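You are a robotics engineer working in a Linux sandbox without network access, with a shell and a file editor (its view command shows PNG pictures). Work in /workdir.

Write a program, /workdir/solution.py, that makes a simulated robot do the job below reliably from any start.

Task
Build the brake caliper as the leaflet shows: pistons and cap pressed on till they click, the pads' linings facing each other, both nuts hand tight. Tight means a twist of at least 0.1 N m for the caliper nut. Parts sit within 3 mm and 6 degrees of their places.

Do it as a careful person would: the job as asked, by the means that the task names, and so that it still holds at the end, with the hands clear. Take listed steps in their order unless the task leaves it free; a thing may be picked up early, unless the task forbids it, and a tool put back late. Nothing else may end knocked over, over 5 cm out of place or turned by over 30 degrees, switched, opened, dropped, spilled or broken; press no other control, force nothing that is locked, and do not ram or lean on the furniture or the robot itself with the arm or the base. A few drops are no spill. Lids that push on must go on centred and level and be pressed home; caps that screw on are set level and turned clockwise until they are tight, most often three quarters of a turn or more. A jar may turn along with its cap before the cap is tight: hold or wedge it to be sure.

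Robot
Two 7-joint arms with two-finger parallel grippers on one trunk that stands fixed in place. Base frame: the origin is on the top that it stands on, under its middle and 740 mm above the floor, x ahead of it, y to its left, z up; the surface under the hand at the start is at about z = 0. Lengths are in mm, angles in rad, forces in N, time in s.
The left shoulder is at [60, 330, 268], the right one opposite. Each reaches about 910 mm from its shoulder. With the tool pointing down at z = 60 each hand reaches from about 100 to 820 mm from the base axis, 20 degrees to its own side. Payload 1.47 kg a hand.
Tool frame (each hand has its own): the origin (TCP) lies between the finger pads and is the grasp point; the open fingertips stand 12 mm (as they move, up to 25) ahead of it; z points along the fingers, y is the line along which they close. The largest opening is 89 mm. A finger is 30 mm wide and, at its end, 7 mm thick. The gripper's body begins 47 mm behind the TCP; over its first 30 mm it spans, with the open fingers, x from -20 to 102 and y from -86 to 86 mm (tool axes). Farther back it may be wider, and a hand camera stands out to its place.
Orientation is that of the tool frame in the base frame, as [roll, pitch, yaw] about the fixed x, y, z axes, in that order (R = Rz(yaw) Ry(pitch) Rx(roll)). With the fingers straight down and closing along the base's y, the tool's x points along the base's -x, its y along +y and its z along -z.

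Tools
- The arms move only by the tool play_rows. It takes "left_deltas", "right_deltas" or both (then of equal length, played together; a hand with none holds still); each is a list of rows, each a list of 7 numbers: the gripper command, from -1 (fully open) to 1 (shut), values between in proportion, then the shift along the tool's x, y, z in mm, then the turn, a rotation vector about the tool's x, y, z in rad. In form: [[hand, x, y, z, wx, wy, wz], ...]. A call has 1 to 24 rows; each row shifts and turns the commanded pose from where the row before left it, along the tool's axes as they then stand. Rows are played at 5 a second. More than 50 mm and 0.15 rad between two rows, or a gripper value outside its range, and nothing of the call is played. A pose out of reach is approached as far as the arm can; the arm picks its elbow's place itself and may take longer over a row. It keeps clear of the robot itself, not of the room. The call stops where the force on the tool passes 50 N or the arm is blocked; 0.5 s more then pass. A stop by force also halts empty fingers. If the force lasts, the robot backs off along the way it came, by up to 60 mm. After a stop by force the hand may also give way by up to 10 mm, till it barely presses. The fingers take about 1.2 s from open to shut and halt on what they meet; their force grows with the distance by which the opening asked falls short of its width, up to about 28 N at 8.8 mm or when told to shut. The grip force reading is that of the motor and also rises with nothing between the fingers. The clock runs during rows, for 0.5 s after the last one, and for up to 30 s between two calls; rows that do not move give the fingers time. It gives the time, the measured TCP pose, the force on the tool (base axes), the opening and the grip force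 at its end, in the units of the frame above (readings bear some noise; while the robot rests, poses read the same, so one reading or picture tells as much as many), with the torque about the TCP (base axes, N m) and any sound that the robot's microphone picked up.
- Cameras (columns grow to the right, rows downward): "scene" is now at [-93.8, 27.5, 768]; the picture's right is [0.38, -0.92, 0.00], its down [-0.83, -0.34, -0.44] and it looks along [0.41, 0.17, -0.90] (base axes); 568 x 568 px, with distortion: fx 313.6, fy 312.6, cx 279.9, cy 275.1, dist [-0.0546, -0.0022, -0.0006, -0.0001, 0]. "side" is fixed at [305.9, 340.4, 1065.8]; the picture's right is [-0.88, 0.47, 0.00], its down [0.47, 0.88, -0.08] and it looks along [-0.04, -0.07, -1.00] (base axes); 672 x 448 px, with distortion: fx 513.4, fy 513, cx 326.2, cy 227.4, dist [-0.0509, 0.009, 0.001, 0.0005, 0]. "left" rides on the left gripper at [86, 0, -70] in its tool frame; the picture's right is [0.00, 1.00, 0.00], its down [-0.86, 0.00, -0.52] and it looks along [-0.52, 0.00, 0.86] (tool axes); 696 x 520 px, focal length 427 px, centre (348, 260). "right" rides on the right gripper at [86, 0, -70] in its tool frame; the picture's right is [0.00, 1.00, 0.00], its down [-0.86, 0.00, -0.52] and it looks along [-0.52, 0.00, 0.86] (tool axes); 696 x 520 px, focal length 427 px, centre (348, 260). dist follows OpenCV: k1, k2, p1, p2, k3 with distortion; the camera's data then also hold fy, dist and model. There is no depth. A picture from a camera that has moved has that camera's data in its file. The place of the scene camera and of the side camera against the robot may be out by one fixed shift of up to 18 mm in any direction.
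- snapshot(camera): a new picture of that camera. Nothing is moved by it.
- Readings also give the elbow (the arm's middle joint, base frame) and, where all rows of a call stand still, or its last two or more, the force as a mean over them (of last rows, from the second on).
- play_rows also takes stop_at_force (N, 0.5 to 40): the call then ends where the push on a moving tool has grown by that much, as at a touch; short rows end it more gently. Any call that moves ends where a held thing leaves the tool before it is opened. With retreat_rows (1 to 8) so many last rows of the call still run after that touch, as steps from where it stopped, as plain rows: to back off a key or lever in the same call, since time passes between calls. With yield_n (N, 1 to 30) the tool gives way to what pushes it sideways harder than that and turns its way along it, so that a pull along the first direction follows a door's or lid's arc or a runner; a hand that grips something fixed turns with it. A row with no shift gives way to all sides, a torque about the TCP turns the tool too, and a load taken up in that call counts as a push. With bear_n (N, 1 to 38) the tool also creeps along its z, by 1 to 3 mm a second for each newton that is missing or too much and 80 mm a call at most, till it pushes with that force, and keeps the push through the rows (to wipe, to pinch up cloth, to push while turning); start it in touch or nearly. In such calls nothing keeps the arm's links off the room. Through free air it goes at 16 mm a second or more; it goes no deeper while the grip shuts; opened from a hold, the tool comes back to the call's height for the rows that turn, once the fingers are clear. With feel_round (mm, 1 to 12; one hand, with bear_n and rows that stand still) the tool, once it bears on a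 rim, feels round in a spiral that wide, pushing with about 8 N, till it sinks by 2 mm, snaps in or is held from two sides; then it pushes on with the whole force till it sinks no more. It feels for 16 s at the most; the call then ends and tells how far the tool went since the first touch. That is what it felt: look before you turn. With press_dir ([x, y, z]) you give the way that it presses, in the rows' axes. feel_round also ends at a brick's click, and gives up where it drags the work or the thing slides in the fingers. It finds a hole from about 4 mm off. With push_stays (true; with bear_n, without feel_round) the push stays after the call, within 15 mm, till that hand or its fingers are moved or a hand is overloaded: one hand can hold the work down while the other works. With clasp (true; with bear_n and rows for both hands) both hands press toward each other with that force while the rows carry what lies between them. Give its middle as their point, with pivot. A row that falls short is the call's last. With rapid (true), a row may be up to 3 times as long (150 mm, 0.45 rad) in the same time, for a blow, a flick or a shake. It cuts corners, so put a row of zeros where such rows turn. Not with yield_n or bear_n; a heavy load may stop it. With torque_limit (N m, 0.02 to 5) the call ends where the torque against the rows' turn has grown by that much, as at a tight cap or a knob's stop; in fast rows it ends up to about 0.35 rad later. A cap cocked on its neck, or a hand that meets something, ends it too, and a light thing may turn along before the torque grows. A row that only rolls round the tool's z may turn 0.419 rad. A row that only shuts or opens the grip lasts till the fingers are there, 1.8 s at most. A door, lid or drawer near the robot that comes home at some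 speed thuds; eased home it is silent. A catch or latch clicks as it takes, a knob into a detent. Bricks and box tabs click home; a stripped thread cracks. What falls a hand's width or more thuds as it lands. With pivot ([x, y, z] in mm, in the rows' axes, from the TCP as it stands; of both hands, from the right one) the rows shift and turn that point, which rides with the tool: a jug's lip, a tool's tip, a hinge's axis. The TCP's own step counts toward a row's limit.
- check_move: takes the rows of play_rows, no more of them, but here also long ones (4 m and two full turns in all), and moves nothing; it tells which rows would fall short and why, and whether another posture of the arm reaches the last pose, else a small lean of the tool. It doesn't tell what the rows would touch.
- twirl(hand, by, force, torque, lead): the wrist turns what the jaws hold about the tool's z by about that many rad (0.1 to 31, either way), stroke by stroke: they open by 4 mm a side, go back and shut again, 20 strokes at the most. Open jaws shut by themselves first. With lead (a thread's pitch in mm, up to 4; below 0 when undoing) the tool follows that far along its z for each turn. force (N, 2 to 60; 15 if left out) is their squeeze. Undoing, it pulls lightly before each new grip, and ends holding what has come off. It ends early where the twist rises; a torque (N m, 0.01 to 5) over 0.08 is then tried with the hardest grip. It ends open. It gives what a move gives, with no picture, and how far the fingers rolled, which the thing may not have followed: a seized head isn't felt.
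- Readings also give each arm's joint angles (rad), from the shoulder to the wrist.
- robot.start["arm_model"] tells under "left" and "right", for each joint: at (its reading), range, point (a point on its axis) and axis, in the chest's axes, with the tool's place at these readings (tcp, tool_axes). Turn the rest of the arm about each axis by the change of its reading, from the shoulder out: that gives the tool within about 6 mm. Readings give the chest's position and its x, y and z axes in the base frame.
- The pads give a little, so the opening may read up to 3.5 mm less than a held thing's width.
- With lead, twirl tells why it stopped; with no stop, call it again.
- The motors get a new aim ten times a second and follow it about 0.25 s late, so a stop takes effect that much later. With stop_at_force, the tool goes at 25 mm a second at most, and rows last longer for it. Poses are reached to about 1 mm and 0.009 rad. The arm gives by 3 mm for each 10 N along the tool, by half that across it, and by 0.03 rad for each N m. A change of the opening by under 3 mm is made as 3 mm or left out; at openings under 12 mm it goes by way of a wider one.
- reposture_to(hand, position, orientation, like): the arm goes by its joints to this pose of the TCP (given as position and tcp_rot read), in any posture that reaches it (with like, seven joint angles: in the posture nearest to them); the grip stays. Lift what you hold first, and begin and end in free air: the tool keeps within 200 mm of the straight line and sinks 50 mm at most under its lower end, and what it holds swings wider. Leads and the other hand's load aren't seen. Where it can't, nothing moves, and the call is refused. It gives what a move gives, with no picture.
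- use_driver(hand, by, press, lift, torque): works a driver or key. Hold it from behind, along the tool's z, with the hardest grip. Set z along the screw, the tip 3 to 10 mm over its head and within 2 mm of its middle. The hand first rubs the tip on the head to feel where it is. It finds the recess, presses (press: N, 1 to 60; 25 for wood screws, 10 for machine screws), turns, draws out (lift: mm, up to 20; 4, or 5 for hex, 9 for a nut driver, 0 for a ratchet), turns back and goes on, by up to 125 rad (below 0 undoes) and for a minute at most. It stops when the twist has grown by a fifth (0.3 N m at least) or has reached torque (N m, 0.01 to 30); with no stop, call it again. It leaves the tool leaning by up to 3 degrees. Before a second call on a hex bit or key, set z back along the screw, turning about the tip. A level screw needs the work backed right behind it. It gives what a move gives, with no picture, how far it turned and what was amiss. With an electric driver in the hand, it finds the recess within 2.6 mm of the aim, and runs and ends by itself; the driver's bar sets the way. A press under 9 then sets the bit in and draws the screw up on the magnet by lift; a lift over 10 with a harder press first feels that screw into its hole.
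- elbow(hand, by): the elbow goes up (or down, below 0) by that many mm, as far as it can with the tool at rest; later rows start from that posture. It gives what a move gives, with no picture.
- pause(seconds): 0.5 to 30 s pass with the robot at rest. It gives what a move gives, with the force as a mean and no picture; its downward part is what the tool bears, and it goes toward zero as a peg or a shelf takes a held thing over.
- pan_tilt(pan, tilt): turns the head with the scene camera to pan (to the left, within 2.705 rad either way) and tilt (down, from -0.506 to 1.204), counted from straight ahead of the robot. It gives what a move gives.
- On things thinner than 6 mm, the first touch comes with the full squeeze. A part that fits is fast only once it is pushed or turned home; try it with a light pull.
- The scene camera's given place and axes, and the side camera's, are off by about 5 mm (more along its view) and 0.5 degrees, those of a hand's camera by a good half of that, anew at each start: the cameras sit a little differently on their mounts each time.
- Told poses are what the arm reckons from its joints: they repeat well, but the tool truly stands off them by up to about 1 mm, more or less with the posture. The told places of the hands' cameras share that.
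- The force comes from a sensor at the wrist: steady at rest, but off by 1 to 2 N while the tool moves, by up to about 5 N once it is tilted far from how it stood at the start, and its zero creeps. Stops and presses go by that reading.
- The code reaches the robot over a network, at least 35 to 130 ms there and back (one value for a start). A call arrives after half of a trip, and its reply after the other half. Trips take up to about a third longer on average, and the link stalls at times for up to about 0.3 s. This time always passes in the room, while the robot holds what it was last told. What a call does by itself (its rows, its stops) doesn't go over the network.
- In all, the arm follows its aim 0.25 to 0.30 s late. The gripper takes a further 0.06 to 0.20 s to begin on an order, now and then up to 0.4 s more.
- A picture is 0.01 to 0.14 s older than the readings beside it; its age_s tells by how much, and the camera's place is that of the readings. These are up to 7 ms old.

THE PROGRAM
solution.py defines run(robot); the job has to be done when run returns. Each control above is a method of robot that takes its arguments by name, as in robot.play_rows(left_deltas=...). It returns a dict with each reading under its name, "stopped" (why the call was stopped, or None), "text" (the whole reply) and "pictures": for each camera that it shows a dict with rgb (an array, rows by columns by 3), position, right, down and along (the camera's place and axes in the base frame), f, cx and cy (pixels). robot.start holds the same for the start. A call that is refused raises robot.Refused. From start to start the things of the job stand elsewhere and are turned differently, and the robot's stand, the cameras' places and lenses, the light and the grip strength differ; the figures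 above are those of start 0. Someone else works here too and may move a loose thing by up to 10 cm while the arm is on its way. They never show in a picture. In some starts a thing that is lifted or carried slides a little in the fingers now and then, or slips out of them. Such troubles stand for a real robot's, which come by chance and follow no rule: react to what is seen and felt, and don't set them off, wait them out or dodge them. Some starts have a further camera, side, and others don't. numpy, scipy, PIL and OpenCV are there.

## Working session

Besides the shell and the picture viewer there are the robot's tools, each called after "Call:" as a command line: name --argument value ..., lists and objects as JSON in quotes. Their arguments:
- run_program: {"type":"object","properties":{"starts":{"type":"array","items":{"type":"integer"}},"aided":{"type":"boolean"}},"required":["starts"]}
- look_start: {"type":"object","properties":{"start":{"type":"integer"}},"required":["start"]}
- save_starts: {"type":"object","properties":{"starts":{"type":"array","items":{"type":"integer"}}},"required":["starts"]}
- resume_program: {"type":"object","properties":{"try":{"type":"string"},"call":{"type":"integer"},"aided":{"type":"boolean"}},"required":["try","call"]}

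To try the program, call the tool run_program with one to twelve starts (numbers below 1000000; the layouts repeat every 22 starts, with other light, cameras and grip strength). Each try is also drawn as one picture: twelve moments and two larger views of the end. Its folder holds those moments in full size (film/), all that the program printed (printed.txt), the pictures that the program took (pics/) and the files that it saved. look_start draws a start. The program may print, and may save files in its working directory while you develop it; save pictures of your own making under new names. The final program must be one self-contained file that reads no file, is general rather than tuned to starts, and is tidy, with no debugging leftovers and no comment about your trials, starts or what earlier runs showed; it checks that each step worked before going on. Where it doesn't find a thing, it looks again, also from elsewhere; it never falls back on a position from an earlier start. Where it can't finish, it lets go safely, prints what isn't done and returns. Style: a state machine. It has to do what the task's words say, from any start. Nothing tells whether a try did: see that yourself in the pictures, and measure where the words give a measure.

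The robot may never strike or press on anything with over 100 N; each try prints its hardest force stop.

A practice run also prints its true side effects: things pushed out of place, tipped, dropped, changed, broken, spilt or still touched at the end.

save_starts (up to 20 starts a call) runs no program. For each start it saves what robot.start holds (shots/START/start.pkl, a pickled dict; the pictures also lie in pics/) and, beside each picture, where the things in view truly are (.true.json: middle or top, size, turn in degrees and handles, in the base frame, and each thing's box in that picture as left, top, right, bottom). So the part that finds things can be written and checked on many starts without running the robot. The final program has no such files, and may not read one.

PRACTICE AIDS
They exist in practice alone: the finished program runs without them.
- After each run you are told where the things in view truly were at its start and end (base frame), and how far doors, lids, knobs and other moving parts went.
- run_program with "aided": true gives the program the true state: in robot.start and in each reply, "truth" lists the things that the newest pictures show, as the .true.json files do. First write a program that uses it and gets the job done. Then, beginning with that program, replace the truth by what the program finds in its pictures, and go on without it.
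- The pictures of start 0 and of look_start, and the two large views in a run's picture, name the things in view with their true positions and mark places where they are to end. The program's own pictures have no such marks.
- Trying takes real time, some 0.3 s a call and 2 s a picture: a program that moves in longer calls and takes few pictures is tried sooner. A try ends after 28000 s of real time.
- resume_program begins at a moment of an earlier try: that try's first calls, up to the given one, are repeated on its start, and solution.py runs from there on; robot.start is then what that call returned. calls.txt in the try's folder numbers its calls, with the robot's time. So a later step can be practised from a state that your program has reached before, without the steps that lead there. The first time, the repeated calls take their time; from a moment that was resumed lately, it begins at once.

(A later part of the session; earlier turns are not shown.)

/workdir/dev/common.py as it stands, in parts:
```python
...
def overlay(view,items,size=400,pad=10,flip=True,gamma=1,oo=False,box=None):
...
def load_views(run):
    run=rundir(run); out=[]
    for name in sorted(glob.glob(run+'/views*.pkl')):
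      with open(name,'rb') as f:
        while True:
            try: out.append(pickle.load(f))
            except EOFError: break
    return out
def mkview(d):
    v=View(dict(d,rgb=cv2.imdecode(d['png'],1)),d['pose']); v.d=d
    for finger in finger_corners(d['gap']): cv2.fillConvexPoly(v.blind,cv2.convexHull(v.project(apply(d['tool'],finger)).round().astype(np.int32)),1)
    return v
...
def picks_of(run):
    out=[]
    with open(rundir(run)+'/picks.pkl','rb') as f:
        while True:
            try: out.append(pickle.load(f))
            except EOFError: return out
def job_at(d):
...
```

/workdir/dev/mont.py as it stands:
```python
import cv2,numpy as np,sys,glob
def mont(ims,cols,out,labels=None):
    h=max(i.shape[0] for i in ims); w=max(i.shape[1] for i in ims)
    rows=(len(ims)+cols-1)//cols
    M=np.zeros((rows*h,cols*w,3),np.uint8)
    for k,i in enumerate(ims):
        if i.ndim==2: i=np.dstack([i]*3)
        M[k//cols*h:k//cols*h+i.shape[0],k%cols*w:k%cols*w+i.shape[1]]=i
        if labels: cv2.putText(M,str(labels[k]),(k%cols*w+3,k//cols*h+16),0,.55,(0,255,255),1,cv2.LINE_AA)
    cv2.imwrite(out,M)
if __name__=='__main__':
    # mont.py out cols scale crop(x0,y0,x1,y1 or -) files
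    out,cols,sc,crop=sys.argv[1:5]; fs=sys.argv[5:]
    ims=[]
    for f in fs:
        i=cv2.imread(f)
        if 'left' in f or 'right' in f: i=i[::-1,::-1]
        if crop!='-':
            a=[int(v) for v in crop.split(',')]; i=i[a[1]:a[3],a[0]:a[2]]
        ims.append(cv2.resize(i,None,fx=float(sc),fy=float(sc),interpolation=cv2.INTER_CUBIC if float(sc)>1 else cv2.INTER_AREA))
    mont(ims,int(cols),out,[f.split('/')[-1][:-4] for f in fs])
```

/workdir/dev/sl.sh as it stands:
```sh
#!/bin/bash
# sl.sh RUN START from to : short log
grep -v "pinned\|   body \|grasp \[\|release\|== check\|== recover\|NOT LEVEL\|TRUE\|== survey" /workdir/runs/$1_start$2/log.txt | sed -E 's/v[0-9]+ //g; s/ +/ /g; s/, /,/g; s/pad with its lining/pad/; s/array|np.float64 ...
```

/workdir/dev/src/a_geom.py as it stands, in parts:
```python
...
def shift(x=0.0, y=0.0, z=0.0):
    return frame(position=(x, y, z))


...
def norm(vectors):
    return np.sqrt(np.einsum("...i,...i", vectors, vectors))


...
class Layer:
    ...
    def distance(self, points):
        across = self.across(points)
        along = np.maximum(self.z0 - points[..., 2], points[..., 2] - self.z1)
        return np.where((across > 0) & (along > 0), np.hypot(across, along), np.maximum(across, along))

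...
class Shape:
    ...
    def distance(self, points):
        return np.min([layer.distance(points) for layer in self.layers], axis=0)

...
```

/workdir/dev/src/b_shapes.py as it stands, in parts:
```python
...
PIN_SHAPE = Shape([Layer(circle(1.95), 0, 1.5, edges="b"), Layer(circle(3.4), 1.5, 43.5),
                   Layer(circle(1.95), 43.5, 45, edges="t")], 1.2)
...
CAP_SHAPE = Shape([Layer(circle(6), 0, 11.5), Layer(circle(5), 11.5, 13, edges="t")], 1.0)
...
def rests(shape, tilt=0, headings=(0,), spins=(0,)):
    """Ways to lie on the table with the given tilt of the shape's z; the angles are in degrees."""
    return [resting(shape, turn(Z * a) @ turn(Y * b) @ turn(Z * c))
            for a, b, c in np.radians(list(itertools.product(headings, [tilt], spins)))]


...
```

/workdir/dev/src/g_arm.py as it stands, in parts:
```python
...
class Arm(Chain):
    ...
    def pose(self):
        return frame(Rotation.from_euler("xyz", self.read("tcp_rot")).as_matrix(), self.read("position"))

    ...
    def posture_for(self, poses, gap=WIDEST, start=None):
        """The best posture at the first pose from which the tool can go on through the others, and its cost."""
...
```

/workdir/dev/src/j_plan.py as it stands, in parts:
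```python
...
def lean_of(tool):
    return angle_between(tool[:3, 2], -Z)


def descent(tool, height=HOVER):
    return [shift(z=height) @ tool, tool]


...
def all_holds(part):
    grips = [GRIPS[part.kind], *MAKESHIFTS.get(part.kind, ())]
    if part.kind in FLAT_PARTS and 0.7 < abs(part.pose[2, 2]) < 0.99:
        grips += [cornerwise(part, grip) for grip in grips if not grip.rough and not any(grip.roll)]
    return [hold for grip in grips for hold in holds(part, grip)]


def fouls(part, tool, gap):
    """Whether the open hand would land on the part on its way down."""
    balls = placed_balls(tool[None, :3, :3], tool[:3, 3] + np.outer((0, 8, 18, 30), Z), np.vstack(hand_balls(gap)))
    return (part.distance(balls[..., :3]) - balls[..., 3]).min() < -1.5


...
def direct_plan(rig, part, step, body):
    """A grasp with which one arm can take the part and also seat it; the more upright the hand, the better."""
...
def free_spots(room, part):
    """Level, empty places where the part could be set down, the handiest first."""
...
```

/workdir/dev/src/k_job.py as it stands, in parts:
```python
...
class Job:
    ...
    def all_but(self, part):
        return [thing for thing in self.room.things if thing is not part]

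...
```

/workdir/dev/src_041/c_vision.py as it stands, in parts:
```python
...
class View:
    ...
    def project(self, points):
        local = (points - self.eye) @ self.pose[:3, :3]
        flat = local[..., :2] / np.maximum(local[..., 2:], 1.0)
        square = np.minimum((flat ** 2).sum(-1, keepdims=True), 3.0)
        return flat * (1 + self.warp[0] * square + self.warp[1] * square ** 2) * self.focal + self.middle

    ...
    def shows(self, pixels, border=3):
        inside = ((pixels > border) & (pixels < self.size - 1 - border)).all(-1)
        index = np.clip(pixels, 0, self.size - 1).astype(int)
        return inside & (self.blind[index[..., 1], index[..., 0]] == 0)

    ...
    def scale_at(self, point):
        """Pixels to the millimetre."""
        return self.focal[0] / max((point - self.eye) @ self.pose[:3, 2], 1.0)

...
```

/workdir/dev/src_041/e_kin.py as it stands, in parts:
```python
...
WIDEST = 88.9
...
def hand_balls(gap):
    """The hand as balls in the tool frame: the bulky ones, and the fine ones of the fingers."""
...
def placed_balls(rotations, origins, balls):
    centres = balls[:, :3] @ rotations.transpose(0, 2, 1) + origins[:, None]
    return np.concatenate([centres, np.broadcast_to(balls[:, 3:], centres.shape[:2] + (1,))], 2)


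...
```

Call:
run_program --starts '[412,432,433,434,435,436]' --aided true

```text
start 412: the program ran to its end; ended at 4947 s after 2137 calls; force stops 0; side effects: bc pad was dropped, not set down; bc piston was dropped, not set down; bc pad was dropped, not set down; picture: runs/043_start412/film.png
truly, at the start (base frame, mm): caliper body middle [232.0, 203.0, 60.0], turned -48.0 degrees; pad pin middle [175.0, 390.0, 32.0], turned -90.0 degrees; brake pad middle [271.0, 490.0, 23.0], turned -90.0 degrees; pad pin middle [175.0, 350.0, 32.0], turned -90.0 degrees; brake pad middle [271.0, 380.0, 23.0], turned 90.0 degrees; outer caliper half middle [225.0, 47.0, 32.0], turned 172.0 degrees; brake piston middle [175.0, 510.0, 20.0], turned -90.0 degrees; caliper nut middle [332.0, 6.0, 8.0], turned 80.0 degrees; brake piston middle [175.0, 447.0, 20.0], turned -90.0 degrees; caliper nut middle [143.0, -95.0, 15.0], turned -40.0 degrees; bleed nipple cap middle [201.0, -63.0, 16.0], turned 111.0 degrees; orange t-shirt middle [467.0, -48.0, 44.0], its own corners (two of the hem, then the upper outer ends) [[373.0, -56.0, 4.0], [477.0, -29.0, 2.0], [386.0, -177.0, 12.0], [398.0, 12.0, 1.0]], the middle of its top edge [577.0, -80.0, 5.0], 12% lying open; caliper parts board middle [225.0, -15.0, 9.0], turned -90.0 degrees; brake caliper leaflet middle [463.0, 349.0, 133.0], turned -88.0 degrees
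truly, at the end (base frame, mm): caliper body middle [232.0, 203.0, 60.0], turned -48.0 degrees; pad pin middle [230.0, 236.0, 61.0], turned -123.0 degrees; brake pad middle [234.0, 205.0, 65.0], turned -48.0 degrees; pad pin middle [265.0, 198.0, 61.0], turned 159.0 degrees; brake pad middle [234.0, 204.0, 74.0], turned 132.0 degrees; outer caliper half middle [232.0, 203.0, 102.0], turned 132.0 degrees; brake piston middle [240.0, 185.0, 49.0], turned 173.0 degrees; caliper nut middle [194.0, 245.0, 112.0], turned -38.0 degrees; brake piston middle [215.0, 213.0, 49.0], turned -161.0 degrees; caliper nut middle [270.0, 161.0, 112.0], turned -44.0 degrees; bleed nipple cap middle [232.0, 203.0, 119.0], turned 116.0 degrees; orange t-shirt middle [467.0, -48.0, 44.0], its own corners (two of the hem, then the upper outer ends) [[373.0, -56.0, 4.0], [477.0, -29.0, 2.0], [386.0, -177.0, 12.0], [398.0, 12.0, 1.0]], the middle of its top edge [577.0, -80.0, 5.0], 12% lying open
Setback: the piston slipped out of the fingers
Setback: FORCED
Setback: FORCED
Setback: FORCED
Setback: the pin is not where it was
Setback: the pin slipped out of the fingers
Setback: it found no way there; nothing moved
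Setback: the pin slipped out of the fingers
Setback: no way to take the pin
Setback: FORCED
Setback: no way to take the pad with its lining up
Setback: no way to take the pad with its lining up
Setback: the pad with its lining up is not where it was
Setback: the pad with its lining down slipped out of the fingers
Setback: FORCED
Setback: FORCED
Setback: the nut is not where it was
The caliper is built.

start 432: the program ran to its end; ended at 2206 s after 956 calls; force stops 0; side effects: none; picture: runs/043_start432/film.png
truly, at the start (base frame, mm): caliper body middle [314.0, 103.0, 60.0], turned -12.0 degrees; pad pin middle [275.0, 290.0, 32.0], turned -90.0 degrees; brake pad middle [371.0, 390.0, 23.0], turned -90.0 degrees; pad pin middle [275.0, 250.0, 32.0], turned -90.0 degrees; brake pad middle [371.0, 280.0, 23.0], turned 90.0 degrees; outer caliper half middle [237.0, -196.0, 27.0], turned 143.0 degrees; brake piston middle [275.0, 410.0, 20.0], turned -90.0 degrees; caliper nut middle [321.0, -220.0, 10.0], turned -88.0 degrees; brake piston middle [275.0, 347.0, 20.0], turned -90.0 degrees; caliper nut middle [274.0, -29.0, 15.0], turned 147.0 degrees; bleed nipple cap middle [412.0, -197.0, 16.0], turned 72.0 degrees; brake caliper leaflet middle [555.0, 216.0, 133.0], turned -91.0 degrees; orange t-shirt middle [567.0, -148.0, 44.0], its own corners (two of the hem, then the upper outer ends) [[473.0, -156.0, 4.0], [577.0, -129.0, 2.0], [486.0, -277.0, 12.0], [498.0, -88.0, 1.0]], the middle of its top edge [677.0, -180.0, 5.0], 12% lying open; brake pad board middle [325.0, 335.0, 12.0], turned -90.0 degrees; caliper parts board middle [325.0, -116.0, 9.0], turned -91.0 degrees
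truly, at the end (base frame, mm): caliper body middle [314.0, 103.0, 60.0], turned -12.0 degrees; pad pin middle [117.0, 294.0, 3.0], turned -29.0 degrees; brake pad middle [371.0, 390.0, 23.0], turned -90.0 degrees; pad pin middle [344.0, 117.0, 61.0], turned -144.0 degrees; brake pad middle [371.0, 281.0, 23.0], turned 92.0 degrees; outer caliper half middle [237.0, -196.0, 27.0], turned 143.0 degrees; brake piston middle [331.0, 93.0, 49.0], turned 91.0 degrees; caliper nut middle [321.0, -220.0, 10.0], turned -88.0 degrees; brake piston middle [295.0, 101.0, 49.0], turned 122.0 degrees; caliper nut middle [274.0, -29.0, 15.0], turned 147.0 degrees; bleed nipple cap middle [412.0, -197.0, 16.0], turned 72.0 degrees; caliper parts board middle [325.0, -116.0, 9.0], turned -91.0 degrees; orange t-shirt middle [567.0, -148.0, 44.0], its own corners (two of the hem, then the upper outer ends) [[473.0, -156.0, 4.0], [577.0, -129.0, 2.0], [486.0, -277.0, 12.0], [498.0, -88.0, 1.0]], the middle of its top edge [677.0, -180.0, 5.0], 12% lying open
Setback: FORCED
Setback: FORCED
Setback: FORCED
Setback: the pin is not where it was
Setback: the pin is not where it was
Setback: the pin is not where it was
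Setback: the pin is not where it was
Setback: the pin is not where it was
Setback: no way to take the pin
Setback: the pin is not where it was
Setback: the pin is not where it was
Setback: no way to take the pin
Setback: the pin is not where it was
Not done: pin, pad with its lining up, pad with its lining down, outer half, nut, nut, cap

start 433: the program ran to its end; ended at 2638 s after 1131 calls; force stops 0; side effects: none; picture: runs/043_start433/film.png
truly, at the start (base frame, mm): caliper body middle [255.0, 225.0, 60.0], turned -180.0 degrees; pad pin middle [175.0, 379.0, 32.0], turned -91.0 degrees; brake pad middle [273.0, 477.0, 23.0], turned -91.0 degrees; brake pad middle [271.0, 367.0, 23.0], turned 89.0 degrees; outer caliper half middle [254.0, 23.0, 36.0], turned -103.0 degrees; brake piston middle [177.0, 499.0, 20.0], turned -91.0 degrees; caliper nut middle [186.0, -117.0, 6.0], turned 102.0 degrees; brake piston middle [176.0, 436.0, 20.0], turned -91.0 degrees; caliper nut middle [132.0, -119.0, 6.0], turned -74.0 degrees; bleed nipple cap middle [186.0, 21.0, 16.0], turned -131.0 degrees; orange t-shirt middle [467.0, -47.0, 44.0], its own corners (two of the hem, then the upper outer ends) [[373.0, -56.0, 4.0], [477.0, -28.0, 2.0], [386.0, -176.0, 12.0], [398.0, 12.0, 1.0]], the middle of its top edge [577.0, -80.0, 5.0], 12% lying open; brake caliper leaflet middle [508.0, 288.0, 133.0], turned -90.0 degrees; caliper parts board middle [215.0, 32.0, 9.0], turned -103.0 degrees
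truly, at the end (base frame, mm): caliper body middle [254.0, 225.0, 60.0], turned -180.0 degrees; pad pin middle [158.0, 371.0, 22.0], turned -9.0 degrees; brake pad middle [272.0, 477.0, 23.0], turned -91.0 degrees; brake pad middle [271.0, 367.0, 23.0], turned 89.0 degrees; outer caliper half middle [254.0, 23.0, 36.0], turned -103.0 degrees; brake piston middle [236.0, 231.0, 49.0], turned 66.0 degrees; caliper nut middle [186.0, -117.0, 6.0], turned 102.0 degrees; brake piston middle [273.0, 231.0, 49.0], turned 165.0 degrees; caliper nut middle [132.0, -119.0, 6.0], turned -74.0 degrees; bleed nipple cap middle [186.0, 21.0, 16.0], turned -131.0 degrees; orange t-shirt middle [467.0, -47.0, 44.0], its own corners (two of the hem, then the upper outer ends) [[373.0, -56.0, 4.0], [477.0, -28.0, 2.0], [386.0, -176.0, 12.0], [398.0, 12.0, 1.0]], the middle of its top edge [577.0, -80.0, 5.0], 12% lying open
Setback: FORCED
Setback: FORCED
Setback: the piston is not where it was
Setback: the piston is not where it was
Setback: the piston is not where it was
Setback: the piston is not where it was
Setback: the piston is not where it was
Setback: FORCED
Setback: no way to take the pin
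Setback: no way to take the pin
Setback: no way to take the pin
Setback: the pin is not where it was
Setback: no way to take the pin
Setback: no way to take the pin
Setback: no way to take the pin
Setback: no way to take the pin
Setback: no way to take the pin
Setback: no way to take the pin
Not done: pin, pad with its lining up, pad with its lining down, outer half, nut, nut, cap

start 434: the program ran to its end; ended at 2247 s after 941 calls; force stops 0; side effects: none; picture: runs/043_start434/film.png
truly, at the start (base frame, mm): caliper body middle [232.0, 203.0, 60.0], turned -48.0 degrees; pad pin middle [175.0, 390.0, 32.0], turned -90.0 degrees; brake pad middle [271.0, 490.0, 23.0], turned -90.0 degrees; pad pin middle [175.0, 350.0, 32.0], turned -90.0 degrees; brake pad middle [271.0, 380.0, 23.0], turned 90.0 degrees; outer caliper half middle [225.0, 47.0, 32.0], turned 172.0 degrees; brake piston middle [175.0, 510.0, 20.0], turned -90.0 degrees; caliper nut middle [332.0, 6.0, 8.0], turned 80.0 degrees; brake piston middle [175.0, 447.0, 20.0], turned -90.0 degrees; caliper nut middle [143.0, -95.0, 15.0], turned -40.0 degrees; bleed nipple cap middle [201.0, -63.0, 16.0], turned 111.0 degrees; orange t-shirt middle [467.0, -47.0, 44.0], its own corners (two of the hem, then the upper outer ends) [[373.0, -56.0, 4.0], [477.0, -28.0, 2.0], [386.0, -176.0, 12.0], [398.0, 12.0, 1.0]], the middle of its top edge [577.0, -80.0, 5.0], 12% lying open; caliper parts board middle [225.0, -15.0, 9.0], turned -90.0 degrees; brake caliper leaflet middle [463.0, 350.0, 133.0], turned -88.0 degrees
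truly, at the end (base frame, mm): caliper body middle [232.0, 203.0, 60.0], turned -48.0 degrees; pad pin middle [171.0, 362.0, 13.0], turned 120.0 degrees; brake pad middle [271.0, 490.0, 23.0], turned -90.0 degrees; pad pin middle [265.0, 197.0, 61.0], turned 162.0 degrees; brake pad middle [271.0, 380.0, 23.0], turned 90.0 degrees; outer caliper half middle [225.0, 47.0, 32.0], turned 172.0 degrees; brake piston middle [215.0, 213.0, 49.0], turned 67.0 degrees; caliper nut middle [332.0, 6.0, 8.0], turned 80.0 degrees; brake piston middle [240.0, 185.0, 49.0], turned -139.0 degrees; caliper nut middle [143.0, -95.0, 15.0], turned -40.0 degrees; bleed nipple cap middle [201.0, -63.0, 16.0], turned 111.0 degrees; orange t-shirt middle [467.0, -48.0, 44.0], its own corners (two of the hem, then the upper outer ends) [[373.0, -56.0, 4.0], [477.0, -28.0, 2.0], [386.0, -176.0, 12.0], [398.0, 12.0, 1.0]], the middle of its top edge [577.0, -80.0, 5.0], 12% lying open
Setback: FORCED
Setback: FORCED
Setback: FORCED
Setback: the pin is not where it was
Setback: the pin is not where it was
Setback: no way to take the pin
Setback: the pin is not where it was
Setback: no way to take the pin
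Setback: no way to take the pin
Setback: the pin is not where it was
Setback: no way to take the pin
Setback: the pin is not where it was
Setback: no way to take the pin
Not done: pin, pad with its lining up, pad with its lining down, outer half, nut, nut, cap

start 435: the program ran to its end; ended at 1992 s after 924 calls; force stops 0; side effects: none; picture: runs/043_start435/film.png
truly, at the start (base frame, mm): caliper body middle [201.0, -48.0, 60.0], turned 101.0 degrees; pad pin middle [225.0, 140.0, 32.0], turned -90.0 degrees; brake pad middle [321.0, 240.0, 23.0], turned -90.0 degrees; pad pin middle [225.0, 100.0, 32.0], turned -90.0 degrees; brake pad middle [321.0, 130.0, 23.0], turned 90.0 degrees; outer caliper half middle [337.0, -257.0, 33.0], turned -172.0 degrees; brake piston middle [225.0, 260.0, 20.0], turned -90.0 degrees; caliper nut middle [210.0, -160.0, 8.0], turned 97.0 degrees; brake piston middle [225.0, 197.0, 20.0], turned -90.0 degrees; caliper nut middle [261.0, -353.0, 15.0], turned 108.0 degrees; bleed nipple cap middle [235.0, -225.0, 16.0], turned -20.0 degrees; brake caliper leaflet middle [539.0, 109.0, 133.0], turned -83.0 degrees; brake pad board middle [275.0, 185.0, 12.0], turned -90.0 degrees; orange t-shirt middle [517.0, -298.0, 44.0], its own corners (two of the hem, then the upper outer ends) [[423.0, -306.0, 4.0], [527.0, -279.0, 2.0], [436.0, -427.0, 12.0], [448.0, -238.0, 1.0]], the middle of its top edge [627.0, -330.0, 5.0], 12% lying open; caliper parts board middle [275.0, -265.0, 9.0], turned -90.0 degrees
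truly, at the end (base frame, mm): caliper body middle [201.0, -48.0, 60.0], turned 101.0 degrees; pad pin middle [175.0, -26.0, 61.0], turned -62.0 degrees; brake pad middle [321.0, 240.0, 23.0], turned -90.0 degrees; pad pin middle [223.0, 93.0, 46.0], turned -116.0 degrees; brake pad middle [321.0, 130.0, 23.0], turned 90.0 degrees; outer caliper half middle [337.0, -257.0, 33.0], turned -172.0 degrees; brake piston middle [210.0, -65.0, 49.0], turned -29.0 degrees; caliper nut middle [210.0, -160.0, 8.0], turned 97.0 degrees; brake piston middle [203.0, -29.0, 49.0], turned -109.0 degrees; caliper nut middle [261.0, -353.0, 15.0], turned 108.0 degrees; bleed nipple cap middle [235.0, -225.0, 16.0], turned -20.0 degrees; orange t-shirt middle [517.0, -298.0, 44.0], its own corners (two of the hem, then the upper outer ends) [[423.0, -306.0, 4.0], [527.0, -279.0, 2.0], [436.0, -427.0, 12.0], [448.0, -238.0, 1.0]], the middle of its top edge [627.0, -330.0, 5.0], 12% lying open; caliper parts board middle [275.0, -265.0, 9.0], turned -90.0 degrees
Setback: FORCED
Setback: FORCED
Setback: FORCED
Setback: the pin is not where it was
Setback: the pin is not where it was
Setback: the pin is not where it was
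Setback: the pin is not where it was
Setback: the pin is not where it was
Setback: the pin is not where it was
Setback: the pin is not where it was
Setback: the pin is not where it was
Setback: the pin is not where it was
Setback: the pin is not where it was
Not done: pin, pad with its lining up, pad with its lining down, outer half, nut, nut, cap

start 436: the program ran to its end; ended at 4581 s after 1987 calls; force stops 0; side effects: none; picture: runs/043_start436/film.png
truly, at the start (base frame, mm): caliper body middle [222.0, 13.0, 60.0], turned -170.0 degrees; pad pin middle [175.0, 190.0, 32.0], turned -90.0 degrees; brake pad middle [271.0, 290.0, 23.0], turned -90.0 degrees; pad pin middle [175.0, 150.0, 32.0], turned -90.0 degrees; brake pad middle [271.0, 180.0, 23.0], turned 90.0 degrees; outer caliper half middle [276.0, -261.0, 33.0], turned 158.0 degrees; brake piston middle [175.0, 310.0, 20.0], turned -90.0 degrees; caliper nut middle [168.0, -303.0, 15.0], turned 58.0 degrees; brake piston middle [175.0, 247.0, 20.0], turned -90.0 degrees; caliper nut middle [117.0, -174.0, 8.0], turned 72.0 degrees; bleed nipple cap middle [133.0, -205.0, 16.0], turned 98.0 degrees; brake caliper leaflet middle [485.0, 114.0, 133.0], turned -78.0 degrees; brake pad board middle [225.0, 235.0, 12.0], turned -90.0 degrees; orange t-shirt middle [467.0, -247.0, 44.0], its own corners (two of the hem, then the upper outer ends) [[373.0, -256.0, 4.0], [477.0, -228.0, 2.0], [386.0, -376.0, 12.0], [398.0, -188.0, 1.0]], the middle of its top edge [577.0, -280.0, 5.0], 12% lying open
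truly, at the end (base frame, mm): caliper body middle [222.0, 13.0, 60.0], turned -170.0 degrees; pad pin middle [200.0, -12.0, 61.0], turned 173.0 degrees; brake pad middle [222.0, 11.0, 65.0], turned -170.0 degrees; pad pin middle [251.0, -3.0, 61.0], turned -59.0 degrees; brake pad middle [223.0, 11.0, 74.0], turned 11.0 degrees; outer caliper half middle [222.0, 12.0, 102.0], turned -170.0 degrees; brake piston middle [203.0, 15.0, 49.0], turned 175.0 degrees; caliper nut middle [166.0, 2.0, 112.0], turned -34.0 degrees; brake piston middle [239.0, 22.0, 49.0], turned -66.0 degrees; caliper nut middle [278.0, 23.0, 112.0], turned 30.0 degrees; bleed nipple cap middle [222.0, 12.0, 119.0], turned 12.0 degrees; orange t-shirt middle [467.0, -247.0, 44.0], its own corners (two of the hem, then the upper outer ends) [[373.0, -256.0, 4.0], [477.0, -228.0, 2.0], [386.0, -376.0, 12.0], [398.0, -188.0, 1.0]], the middle of its top edge [577.0, -280.0, 5.0], 12% lying open; caliper parts board middle [218.0, -209.0, 9.0], turned -90.0 degrees
Setback: FORCED
Setback: FORCED
Setback: the piston is not where it was
Setback: the piston slipped out of the fingers
Setback: the piston is not where it was
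Setback: FORCED
Setback: the fingers missed the pin
Setback: FORCED
Setback: the pad with its lining up is not where it was
Setback: FORCED
Setback: FORCED
Setback: the nut is not where it was
Setback: the nut is not where it was
Setback: the nut is not where it was
Setback: the fingers do not get down to the nut
Setback: the nut is not where it was
Setback: no way to take the nut
The caliper is built.
```

```bash
cd /workdir/runs; for f in $(grep -l "slipped out" */printed.txt); do if ! grep -q FORCED $f; then echo "$f: $(grep 'slipped out' $f | sed 's/Setback: the //; s/ slipped.*//' | tr '\n' ',') $(tail -n1 $f | cut -c1-30)"; fi; done; cd ../dev; for s in 432 433 434 435; do echo "--- $s"; W=110 ./sl.sh 043 $s | awk '/DROP pin/{f=1} f' | grep -v "!! inspect" | head -n 12; done
```

```text
021_start228/printed.txt: outer half, Not done: outer half, nut, nut
021_start232/printed.txt: outer half, Not done: outer half, nut, nut
021_start237/printed.txt: outer half,outer half, Not done: nut, nut, cap
023_start228/printed.txt: outer half, The caliper is built.
030_start232/printed.txt: piston, The caliper is built.
030_start309/printed.txt: piston,piston, Not done: piston, piston, pin,
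030_start312/printed.txt: piston, The caliper is built.
031_start304/printed.txt: outer half, Not done: outer half, nut, nut
031_start309/printed.txt: pad with its lining up, Not done: pad with its lining 
031_start335/printed.txt: piston, The caliper is built.
031_start348/printed.txt: pad with its lining down, Not done: pad with its lining 
037_start403/printed.txt: piston,pad with its lining up, The caliper is built.
037_start406/printed.txt: pad with its lining up, The caliper is built.
037_start409/printed.txt: pad with its lining down,pad with its lining down, The caliper is built.
037_start410/printed.txt: piston, The caliper is built.
037_start411/printed.txt: pad with its lining up, The caliper is built.
041_start412/printed.txt: piston, Not done: piston, pin, pin, pa
041_start413/printed.txt: pad with its lining down, The caliper is built.
041_start419/printed.txt: nut, The caliper is built.
041_start421/printed.txt: piston, The caliper is built.
--- 432
678 DROP pin 0 4 [270. 288.4 114.8]
775 rummage cpu 32.8 [386.1 287.3 26.1] -0.0 0.46
813 == inspect pin cpu3 [275.1 249.7 31.4] tilt 0.1 score 0.83
835 == pick pin cpu4 left [13.5 -0. 54.4] lean 10.1 gap 6.8 28.0 q6 1.0 
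854 == insert pin cpu1 q6 1.03
975 rummage cpu 31.2 [386.3 287.6 23.5 ] 0.3 0.46
1116 rummage cpu 34.1 [378.4 240.7 17.0] 0.3 0.42
1268 rummage cpu 28.2 [387.5 376.1 23.9] 0.2 0.45
1403 rummage cpu 31.7 [378.5 199.1 96.2] 0.3 0.36
1544 rummage cpu 30.9 [383.8 264.2 53. ] 1.0 0.4
1584 == inspect pin cpu3 [367.4 -81.4 6.8] tilt 89.3 score 0.51
1584 !! pick ('no way to take the pin')
--- 433
1287 DROP pin 0 4 [190.2 379.9 109.7]
1381 == inspect pin cpu3 [174.1 338.3 31.0] tilt 0.1 score 0.76
1409 == pick pin cpu9 left [ 2. 0. 52.7] lean 19.7 gap 6.7 27.6 q6 1.6 
1442 == insert pin cpu1 q6 1.26
1467 == inspect pin cpu5 [159.9 370.8 10.5] tilt 91.2 score 0.76
1467 !! pick ('no way to take the pin')
1569 == inspect pin cpu4 [159.8 372.0 11.9] tilt 94.2 score 0.81
1569 !! pick ('no way to take the pin')
1680 rummage cpu 16.2 [159.4 372.4 19.4] 0.3 0.63
1706 == inspect pin cpu3 [161.1 369.5 13.2 ] tilt 88.9 score 0.64
1706 !! pick ('no way to take the pin')
1817 rummage cpu 12.7 [289.8 452.7 39.6] 1.0 0.59
--- 434
700 DROP pin 0 4 [171.3 387.4 118.7]
792 rummage cpu 32.2 [171.8 197.8 75.7] 0.0 0.58
833 == inspect pin cpu4 [175.0 349.7 33.2] tilt 0.1 score 0.78
860 == pick pin cpu9 left [30. 0. 49.9] lean 29.7 gap 6.7 27.6 q6 1.4 
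881 == insert pin cpu1 q6 1.22
1012 rummage cpu 33.0 [170.7 196.3 75.0] -0.0 0.58
1161 rummage cpu 32.8 [169.8 361.3 11.4] -0.0 0.61
1208 == inspect pin cpu8 [170.2 360.8 10.9] tilt 91.1 score 0.67
1208 == pick pin cpu8
1208 !! pick ('no way to take the pin')
1327 rummage cpu 30.6 [289.3 470.4 32.8 ] 1.0 0.52
1457 rummage cpu 34.7 [289.5 382.5 18.5] 0.0 0.52
--- 435
639 DROP pin 0 2 [222.7 96.1 116.4]
741 == inspect pin cpu4 [225.3 139.8 32.3] tilt 0.3 score 0.81
762 == pick pin cpu5 left [-13.2 0. 54.4] lean 9.6 gap 6.8 27.5 q6 0.9 
780 == insert pin cpu3 q6 0.75
1003 rummage cpu 31.3 [231.9 120.5 13.6] 0.3 0.51
1248 rummage cpu 30.9 [246.1 116.7 11.3] 0.0 0.45
1388 rummage cpu 29.4 [208.9 122.1 15.1 ] 0.0 0.48
1632 rummage cpu 31.2 [333.7 128.3 15.9] 0.0 0.47
1776 rummage cpu 31.5 [217.1 121.2 14.5] 0.3 0.49
1935 rummage cpu 30.2 [341.4 131.2 24.8] 0.3 0.46
1992 == finish pin cpu0
```

```bash
cd /workdir/dev; cat > t.py <<'E'
from common import *
ims=[];lab=[]
for s,c in ((432,(117,294,3)),(433,(158,371,22)),(434,(171,362,13)),(435,(223,93,46))):
    V=load_views((43,s)); c=np.array(c,float)
    ids=sorted(range(len(V)-70,len(V)),key=lambda i:norm(V[i]['pose'][:3,3]-c)); n=0
    for i in ids:
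        v=mkview(V[i]); m=v.project(c)
        if not v.shows(m,50): continue
        r=50*v.scale_at(c); ims.append(overlay(v,[(CAP_SHAPE,shift(1000))],260,gamma=.8,box=[*(m-r),*(m+r)])); lab.append(f'{s} {i}'); n+=1
        if n==2: break
mont(ims,4,'/workdir/v/a.png',lab)
E
python3 t.py
```

```text
(no output)
```

View /workdir/v/a.png

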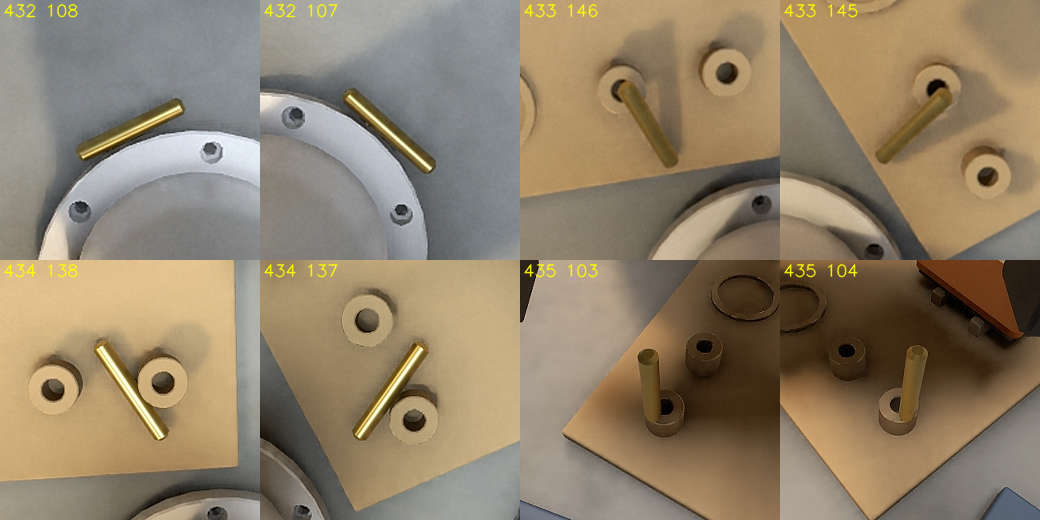

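```bash
cd /workdir/dev; cat > t.py <<'E'
from common import *
import time, collections
for s in (434,):
    job=job_at(picks_of((43,s))[-1]); part=job.part; rig=job.rig
    job.room.things=[t for t in job.room.things if t in job.known or t is part]
    print(s,part.centre,part.pose[:3,2])
    rows=[]
    for pen,hold,grip in all_holds(part):
        best=None
        for sh,play in itertools.product((0,.3,.7),(16,8)):
            tool,op=shift(z=sh*grip.inset)@hold,min(grip.width+play,WIDEST)
            res={}
            for gap in (grip.width,op):
                for balls,m,nm in zip(hand_balls(gap),(3,.3),'BF'):
                    b=placed_balls(tool[None,:3,:3],tool[:3,3]+np.outer((0,8,18,30),Z),balls).reshape(-1,4)
                    for t in job.all_but(part):
                        k=nm+t.kind.name[-5:]; res[k]=min(res.get(k,99),(t.distance(b[:,:3])-b[:,3]).min()-m)
            res['foul']=-9 if fouls(part,tool,op) else 9
            w=min(res.values())
            if best is None or w>best[0]: best=(round(w,1),round(pen),grip.point[2],sh,play,round(np.degrees(lean_of(tool))),tool[:3,3].round().tolist(),{k:round(v,1) for k,v in res.items() if v<0},tool,op)
        rows.append(best)
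    rows.sort(key=lambda r:-r[0]); n=0
    print(sum(r[0]>=0 for r in rows))
    for r in rows:
        c=[round(a.posture_for(descent(r[-2]),r[-1]+1)[1],1) for a in rig.arms]
        if min(c)<np.inf or n<3:
            print(str((r[:-2],c)).replace('np.float64','')); n+=1
        if n>8: break
E
python3 t.py; W=130 ./sl.sh 043 412 | awk '/DROP pin/{f=1} f' | head -n 48
```

```text
434 [171.35 361.86  13.93] [-0.82 -0.48  0.31]
0
(((-1.2), 15, 38, 0.7, 16, 10, [152.0, 351.0, 43.0], {'Fboard': (-1.2)}), [inf, inf])
(((-1.2), 15, 38, 0.7, 16, 10, [152.0, 351.0, 43.0], {'Fboard': (-1.2)}), [inf, inf])
(((-1.5), 0, 38, 0.7, 16, 20, [155.0, 352.0, 44.0], {'Fboard': (-1.5)}), [inf, inf])
(((-4.6), 0, 7, 0.7, 8, 45, [191.0, 373.0, 35.0], {'Fboard': (-4.6)}), [(1.2), inf])
(((-5.3), 15, 22.5, 0.7, 8, 10, [184.0, 369.0, 36.0], {'Fboard': (-5.3)}), [(5.7), inf])
(((-5.7), 15, 22.5, 0.3, 16, 20, [187.0, 371.0, 32.0], {'Fboard': (-5.7)}), [(2.2), inf])
(((-5.8), 0, 7, 0.7, 8, 30, [186.0, 370.0, 36.0], {'Fboard': (-5.8)}), [(1.8), inf])
(((-5.8), 0, 22.5, 0, 16, 45, [178.0, 366.0, 38.0], {'Fboard': (-5.8)}), [(1.2), inf])
(((-5.8), 0, 22.5, 0.7, 16, 30, [173.0, 363.0, 41.0], {'Fboard': (-5.8)}), [(1.9), inf])
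849 DROP pin 0 4 [172. 389. 118.6]
948 rummage cpu 31.0 [193.8 359.6 12.3] -0.0 0.59
988 == inspect pin cpu4 [175.1 349.1 33.2] tilt 1.8 score 0.84
1017 == pick pin cpu10 left [30. 0. 49.9] lean 30.7 gap 6.7 27.7 q6 1.4 
1038 == insert pin cpu1 q6 1.2
1061 == inspect pin cpu3 [193.5 359.1 11.1] tilt 89.3 score 0.66
1089 == pick pin cpu6 left [ 4. 0. 24.3] lean 0.0 gap 6.7 27.8 q6 -0.6 ('LAYOVER',([321.89,282.42,3.3]),(89.0))
1120 == set_down pin cpu9
1129 == inspect pin cpu3 [320.1 259.0 3.5] tilt 89.5 score 0.65
1155 == pick pin cpu8 left [-38. 0. 22.6] lean 0.1 gap 6.7 27.7 q6 0.6 ('LAYOVER',([ 272.46,-160. ,0.6]),(20.0))
1207 == set_down pin cpu28
1222 !! inspect ('the pin is not where it was')
1330 == inspect pin cpu3 [ 298.8 -160.0 3.3] tilt 90.6 score 0.65
1363 == pick pin cpu10 left [-38. 0. 22.0] lean 0.0 gap 6.7 27.4 q6 0.8 ('LAYOVER',([ 232.08,-160. ,0.6]),(21.0))
1391 == set_down pin cpu10
1410 == inspect pin cpu8 [ 256.9 -159.2 2.8] tilt 89.6 score 0.61
1432 !! pick ('the pin slipped out of the fingers')
1549 == inspect pin cpu2 [ 256.2 -159.0 2.6] tilt 90.0 score 0.63
1576 == pick pin cpu6 left [-38. 0. 23.1] lean 0.1 gap 6.7 28.3 q6 0.7 ('LAYOVER',([ 312.3 ,-160. ,0.6]),(20.0))
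1592 == set_down pin cpu0
1614 == inspect pin cpu9 [ 337.2 -161.5 1.0] tilt 95.0 score 0.64
1633 == pick pin cpu4 left [-17.9 0. 22.5] lean 0.2 gap 6.7 27.6 q6 1.4 ('LAYOVER',([ 268.75,-160. ,0.9]),(30.0))
1654 == set_down pin cpu0
1673 == inspect pin cpu8 [ 289.6 -160.0 3.1] tilt 90.0 score 0.63
1691 !! pick Refused('it found no way there; nothing moved')
1810 == inspect pin cpu3 [ 289.6 -159.8 2.7] tilt 89.9 score 0.56
1833 == pick pin cpu6 left [-38. -0. 23.2] lean 0.0 gap 6.7 28.0 q6 0.8 ('LAYOVER',([ 232.33,-160. ,0.6]),(20.0))
1867 !! set_down ('the pin slipped out of the fingers')
1977 rummage cpu 15.9 [187.5 -93.2 11.6] 0.0 0.58
2003 == inspect pin cpu4 [188.2 -93.0 12.0] tilt 90.0 score 0.58
2026 == pick pin cpu6 left [-24.4 -0. 36.1 ] lean 20.1 gap 6.7 27.4 q6 0.6 ('LAYOVER',([ 220. ,-158.01,0.1]),(5.0))
2048 == set_down pin cpu4
2063 == inspect pin cpu4 [ 219.3 -186.4 2.9] tilt 89.8 score 0.59
2088 == pick pin cpu7 left [-24.4 0. 36.2] lean 19.8 gap 6.7 27.6 q6 1.3 ('LAYOVER',([ 320. ,-198.11,0.1]),(5.0))
2131 == set_down pin cpu26
2145 == inspect pin cpu4 [ 338.4 -219.8 0.9] tilt 88.5 score 0.66
2145 !! pick ('no way to take the pin')
2269 rummage cpu 9.4 [331.1 6.3 7.6] -0.1 0.68
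2306 == inspect pin cpu7 [ 337.9 -219.6 2.1] tilt 90.5 score 0.66
2350 == pick pin cpu7 right [-24.2 0. 36.7] lean 20.1 gap 6.7 27.9 q6 0.8 ('LAYOVER',([ 281.89,-161.09,0.1]),(6.0))
2368 == set_down pin cpu0
2398 == inspect pin cpu7 [ 258.5 -147.2 2.7 ] tilt 89.9 score 0.68
2420 == pick pin cpu4 left [11.8 -0. 47.8] lean 44.9 gap 6.7 27.9 q6 1.9 
2455 == insert pin cpu15 q6 2.14
2499 == inspect lining up cpu3 [271.3 489.7 21.4] tilt 0.0 score 0.71
2516 == pick lining up cpu0 left [ 0. -7.4 24.4] lean 0.0 gap 36.7 27.7 q6 0.7 
2520 DROP pad up 2 4 [246.1 344.5 184.5]
2617 rummage cpu 114.3 [260.7 258.2 10.4] 0.4 0.49
```

```bash
cd /workdir/dev; cat > t.py <<'E'
from common import *
import time, collections
for run,T in (((43,412),1130),((43,432),1584),((43,435),741),((43,436),None)):
    P=picks_of(run)
    d=min(P,key=lambda d:abs(d['t']-T)) if T else [d for d in P if d['done']==3][0]
    job=job_at(d); part=job.part; rig=job.rig
    job.room.things=[t for t in job.room.things if t in job.known or t is part]
    for spot in free_spots(rig.room,part)[:4]:
        t=time.time(); out=''
        for h in range(0,360,30):
            part.pose=shift(*spot)@rests(PIN_SHAPE,90,[h])[0]
            p=direct_plan(rig,part,job.step,job.body); out+=p.arm.name[0] if p else '.'
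        print(run,spot,out,round(time.time()-t))
E
timeout 550 python3 t.py
```

```text
(43, 412) [260 180  13] ............ 0
(43, 412) [220 220  13] ............ 0
(43, 412) [ 280. -160.    0.] ..llll..l..l 1
(43, 412) [ 220. -160.    0.] llllll.....l 1
(43, 432) [200.  20.   0.] l...l...llll 1
(43, 432) [180. -40.   0.] ll.ll..l.lll 2
(43, 432) [340  80  13] ............ 0
(43, 432) [280 100  13] ............ 0
(43, 435) [300.  20.   0.] ............ 1
(43, 435) [360.  20.   0.] ............ 1
(43, 435) [300. -40.   0.] ............ 1
(43, 435) [360. -40.   0.] ............ 1
(43, 436) [260  20  13] ............ 0
(43, 436) [340.  80.   0.] ...rr.....r. 1
(43, 436) [360.  20.   0.] .........r.. 0
(43, 436) [200  20  13] ............ 0
```

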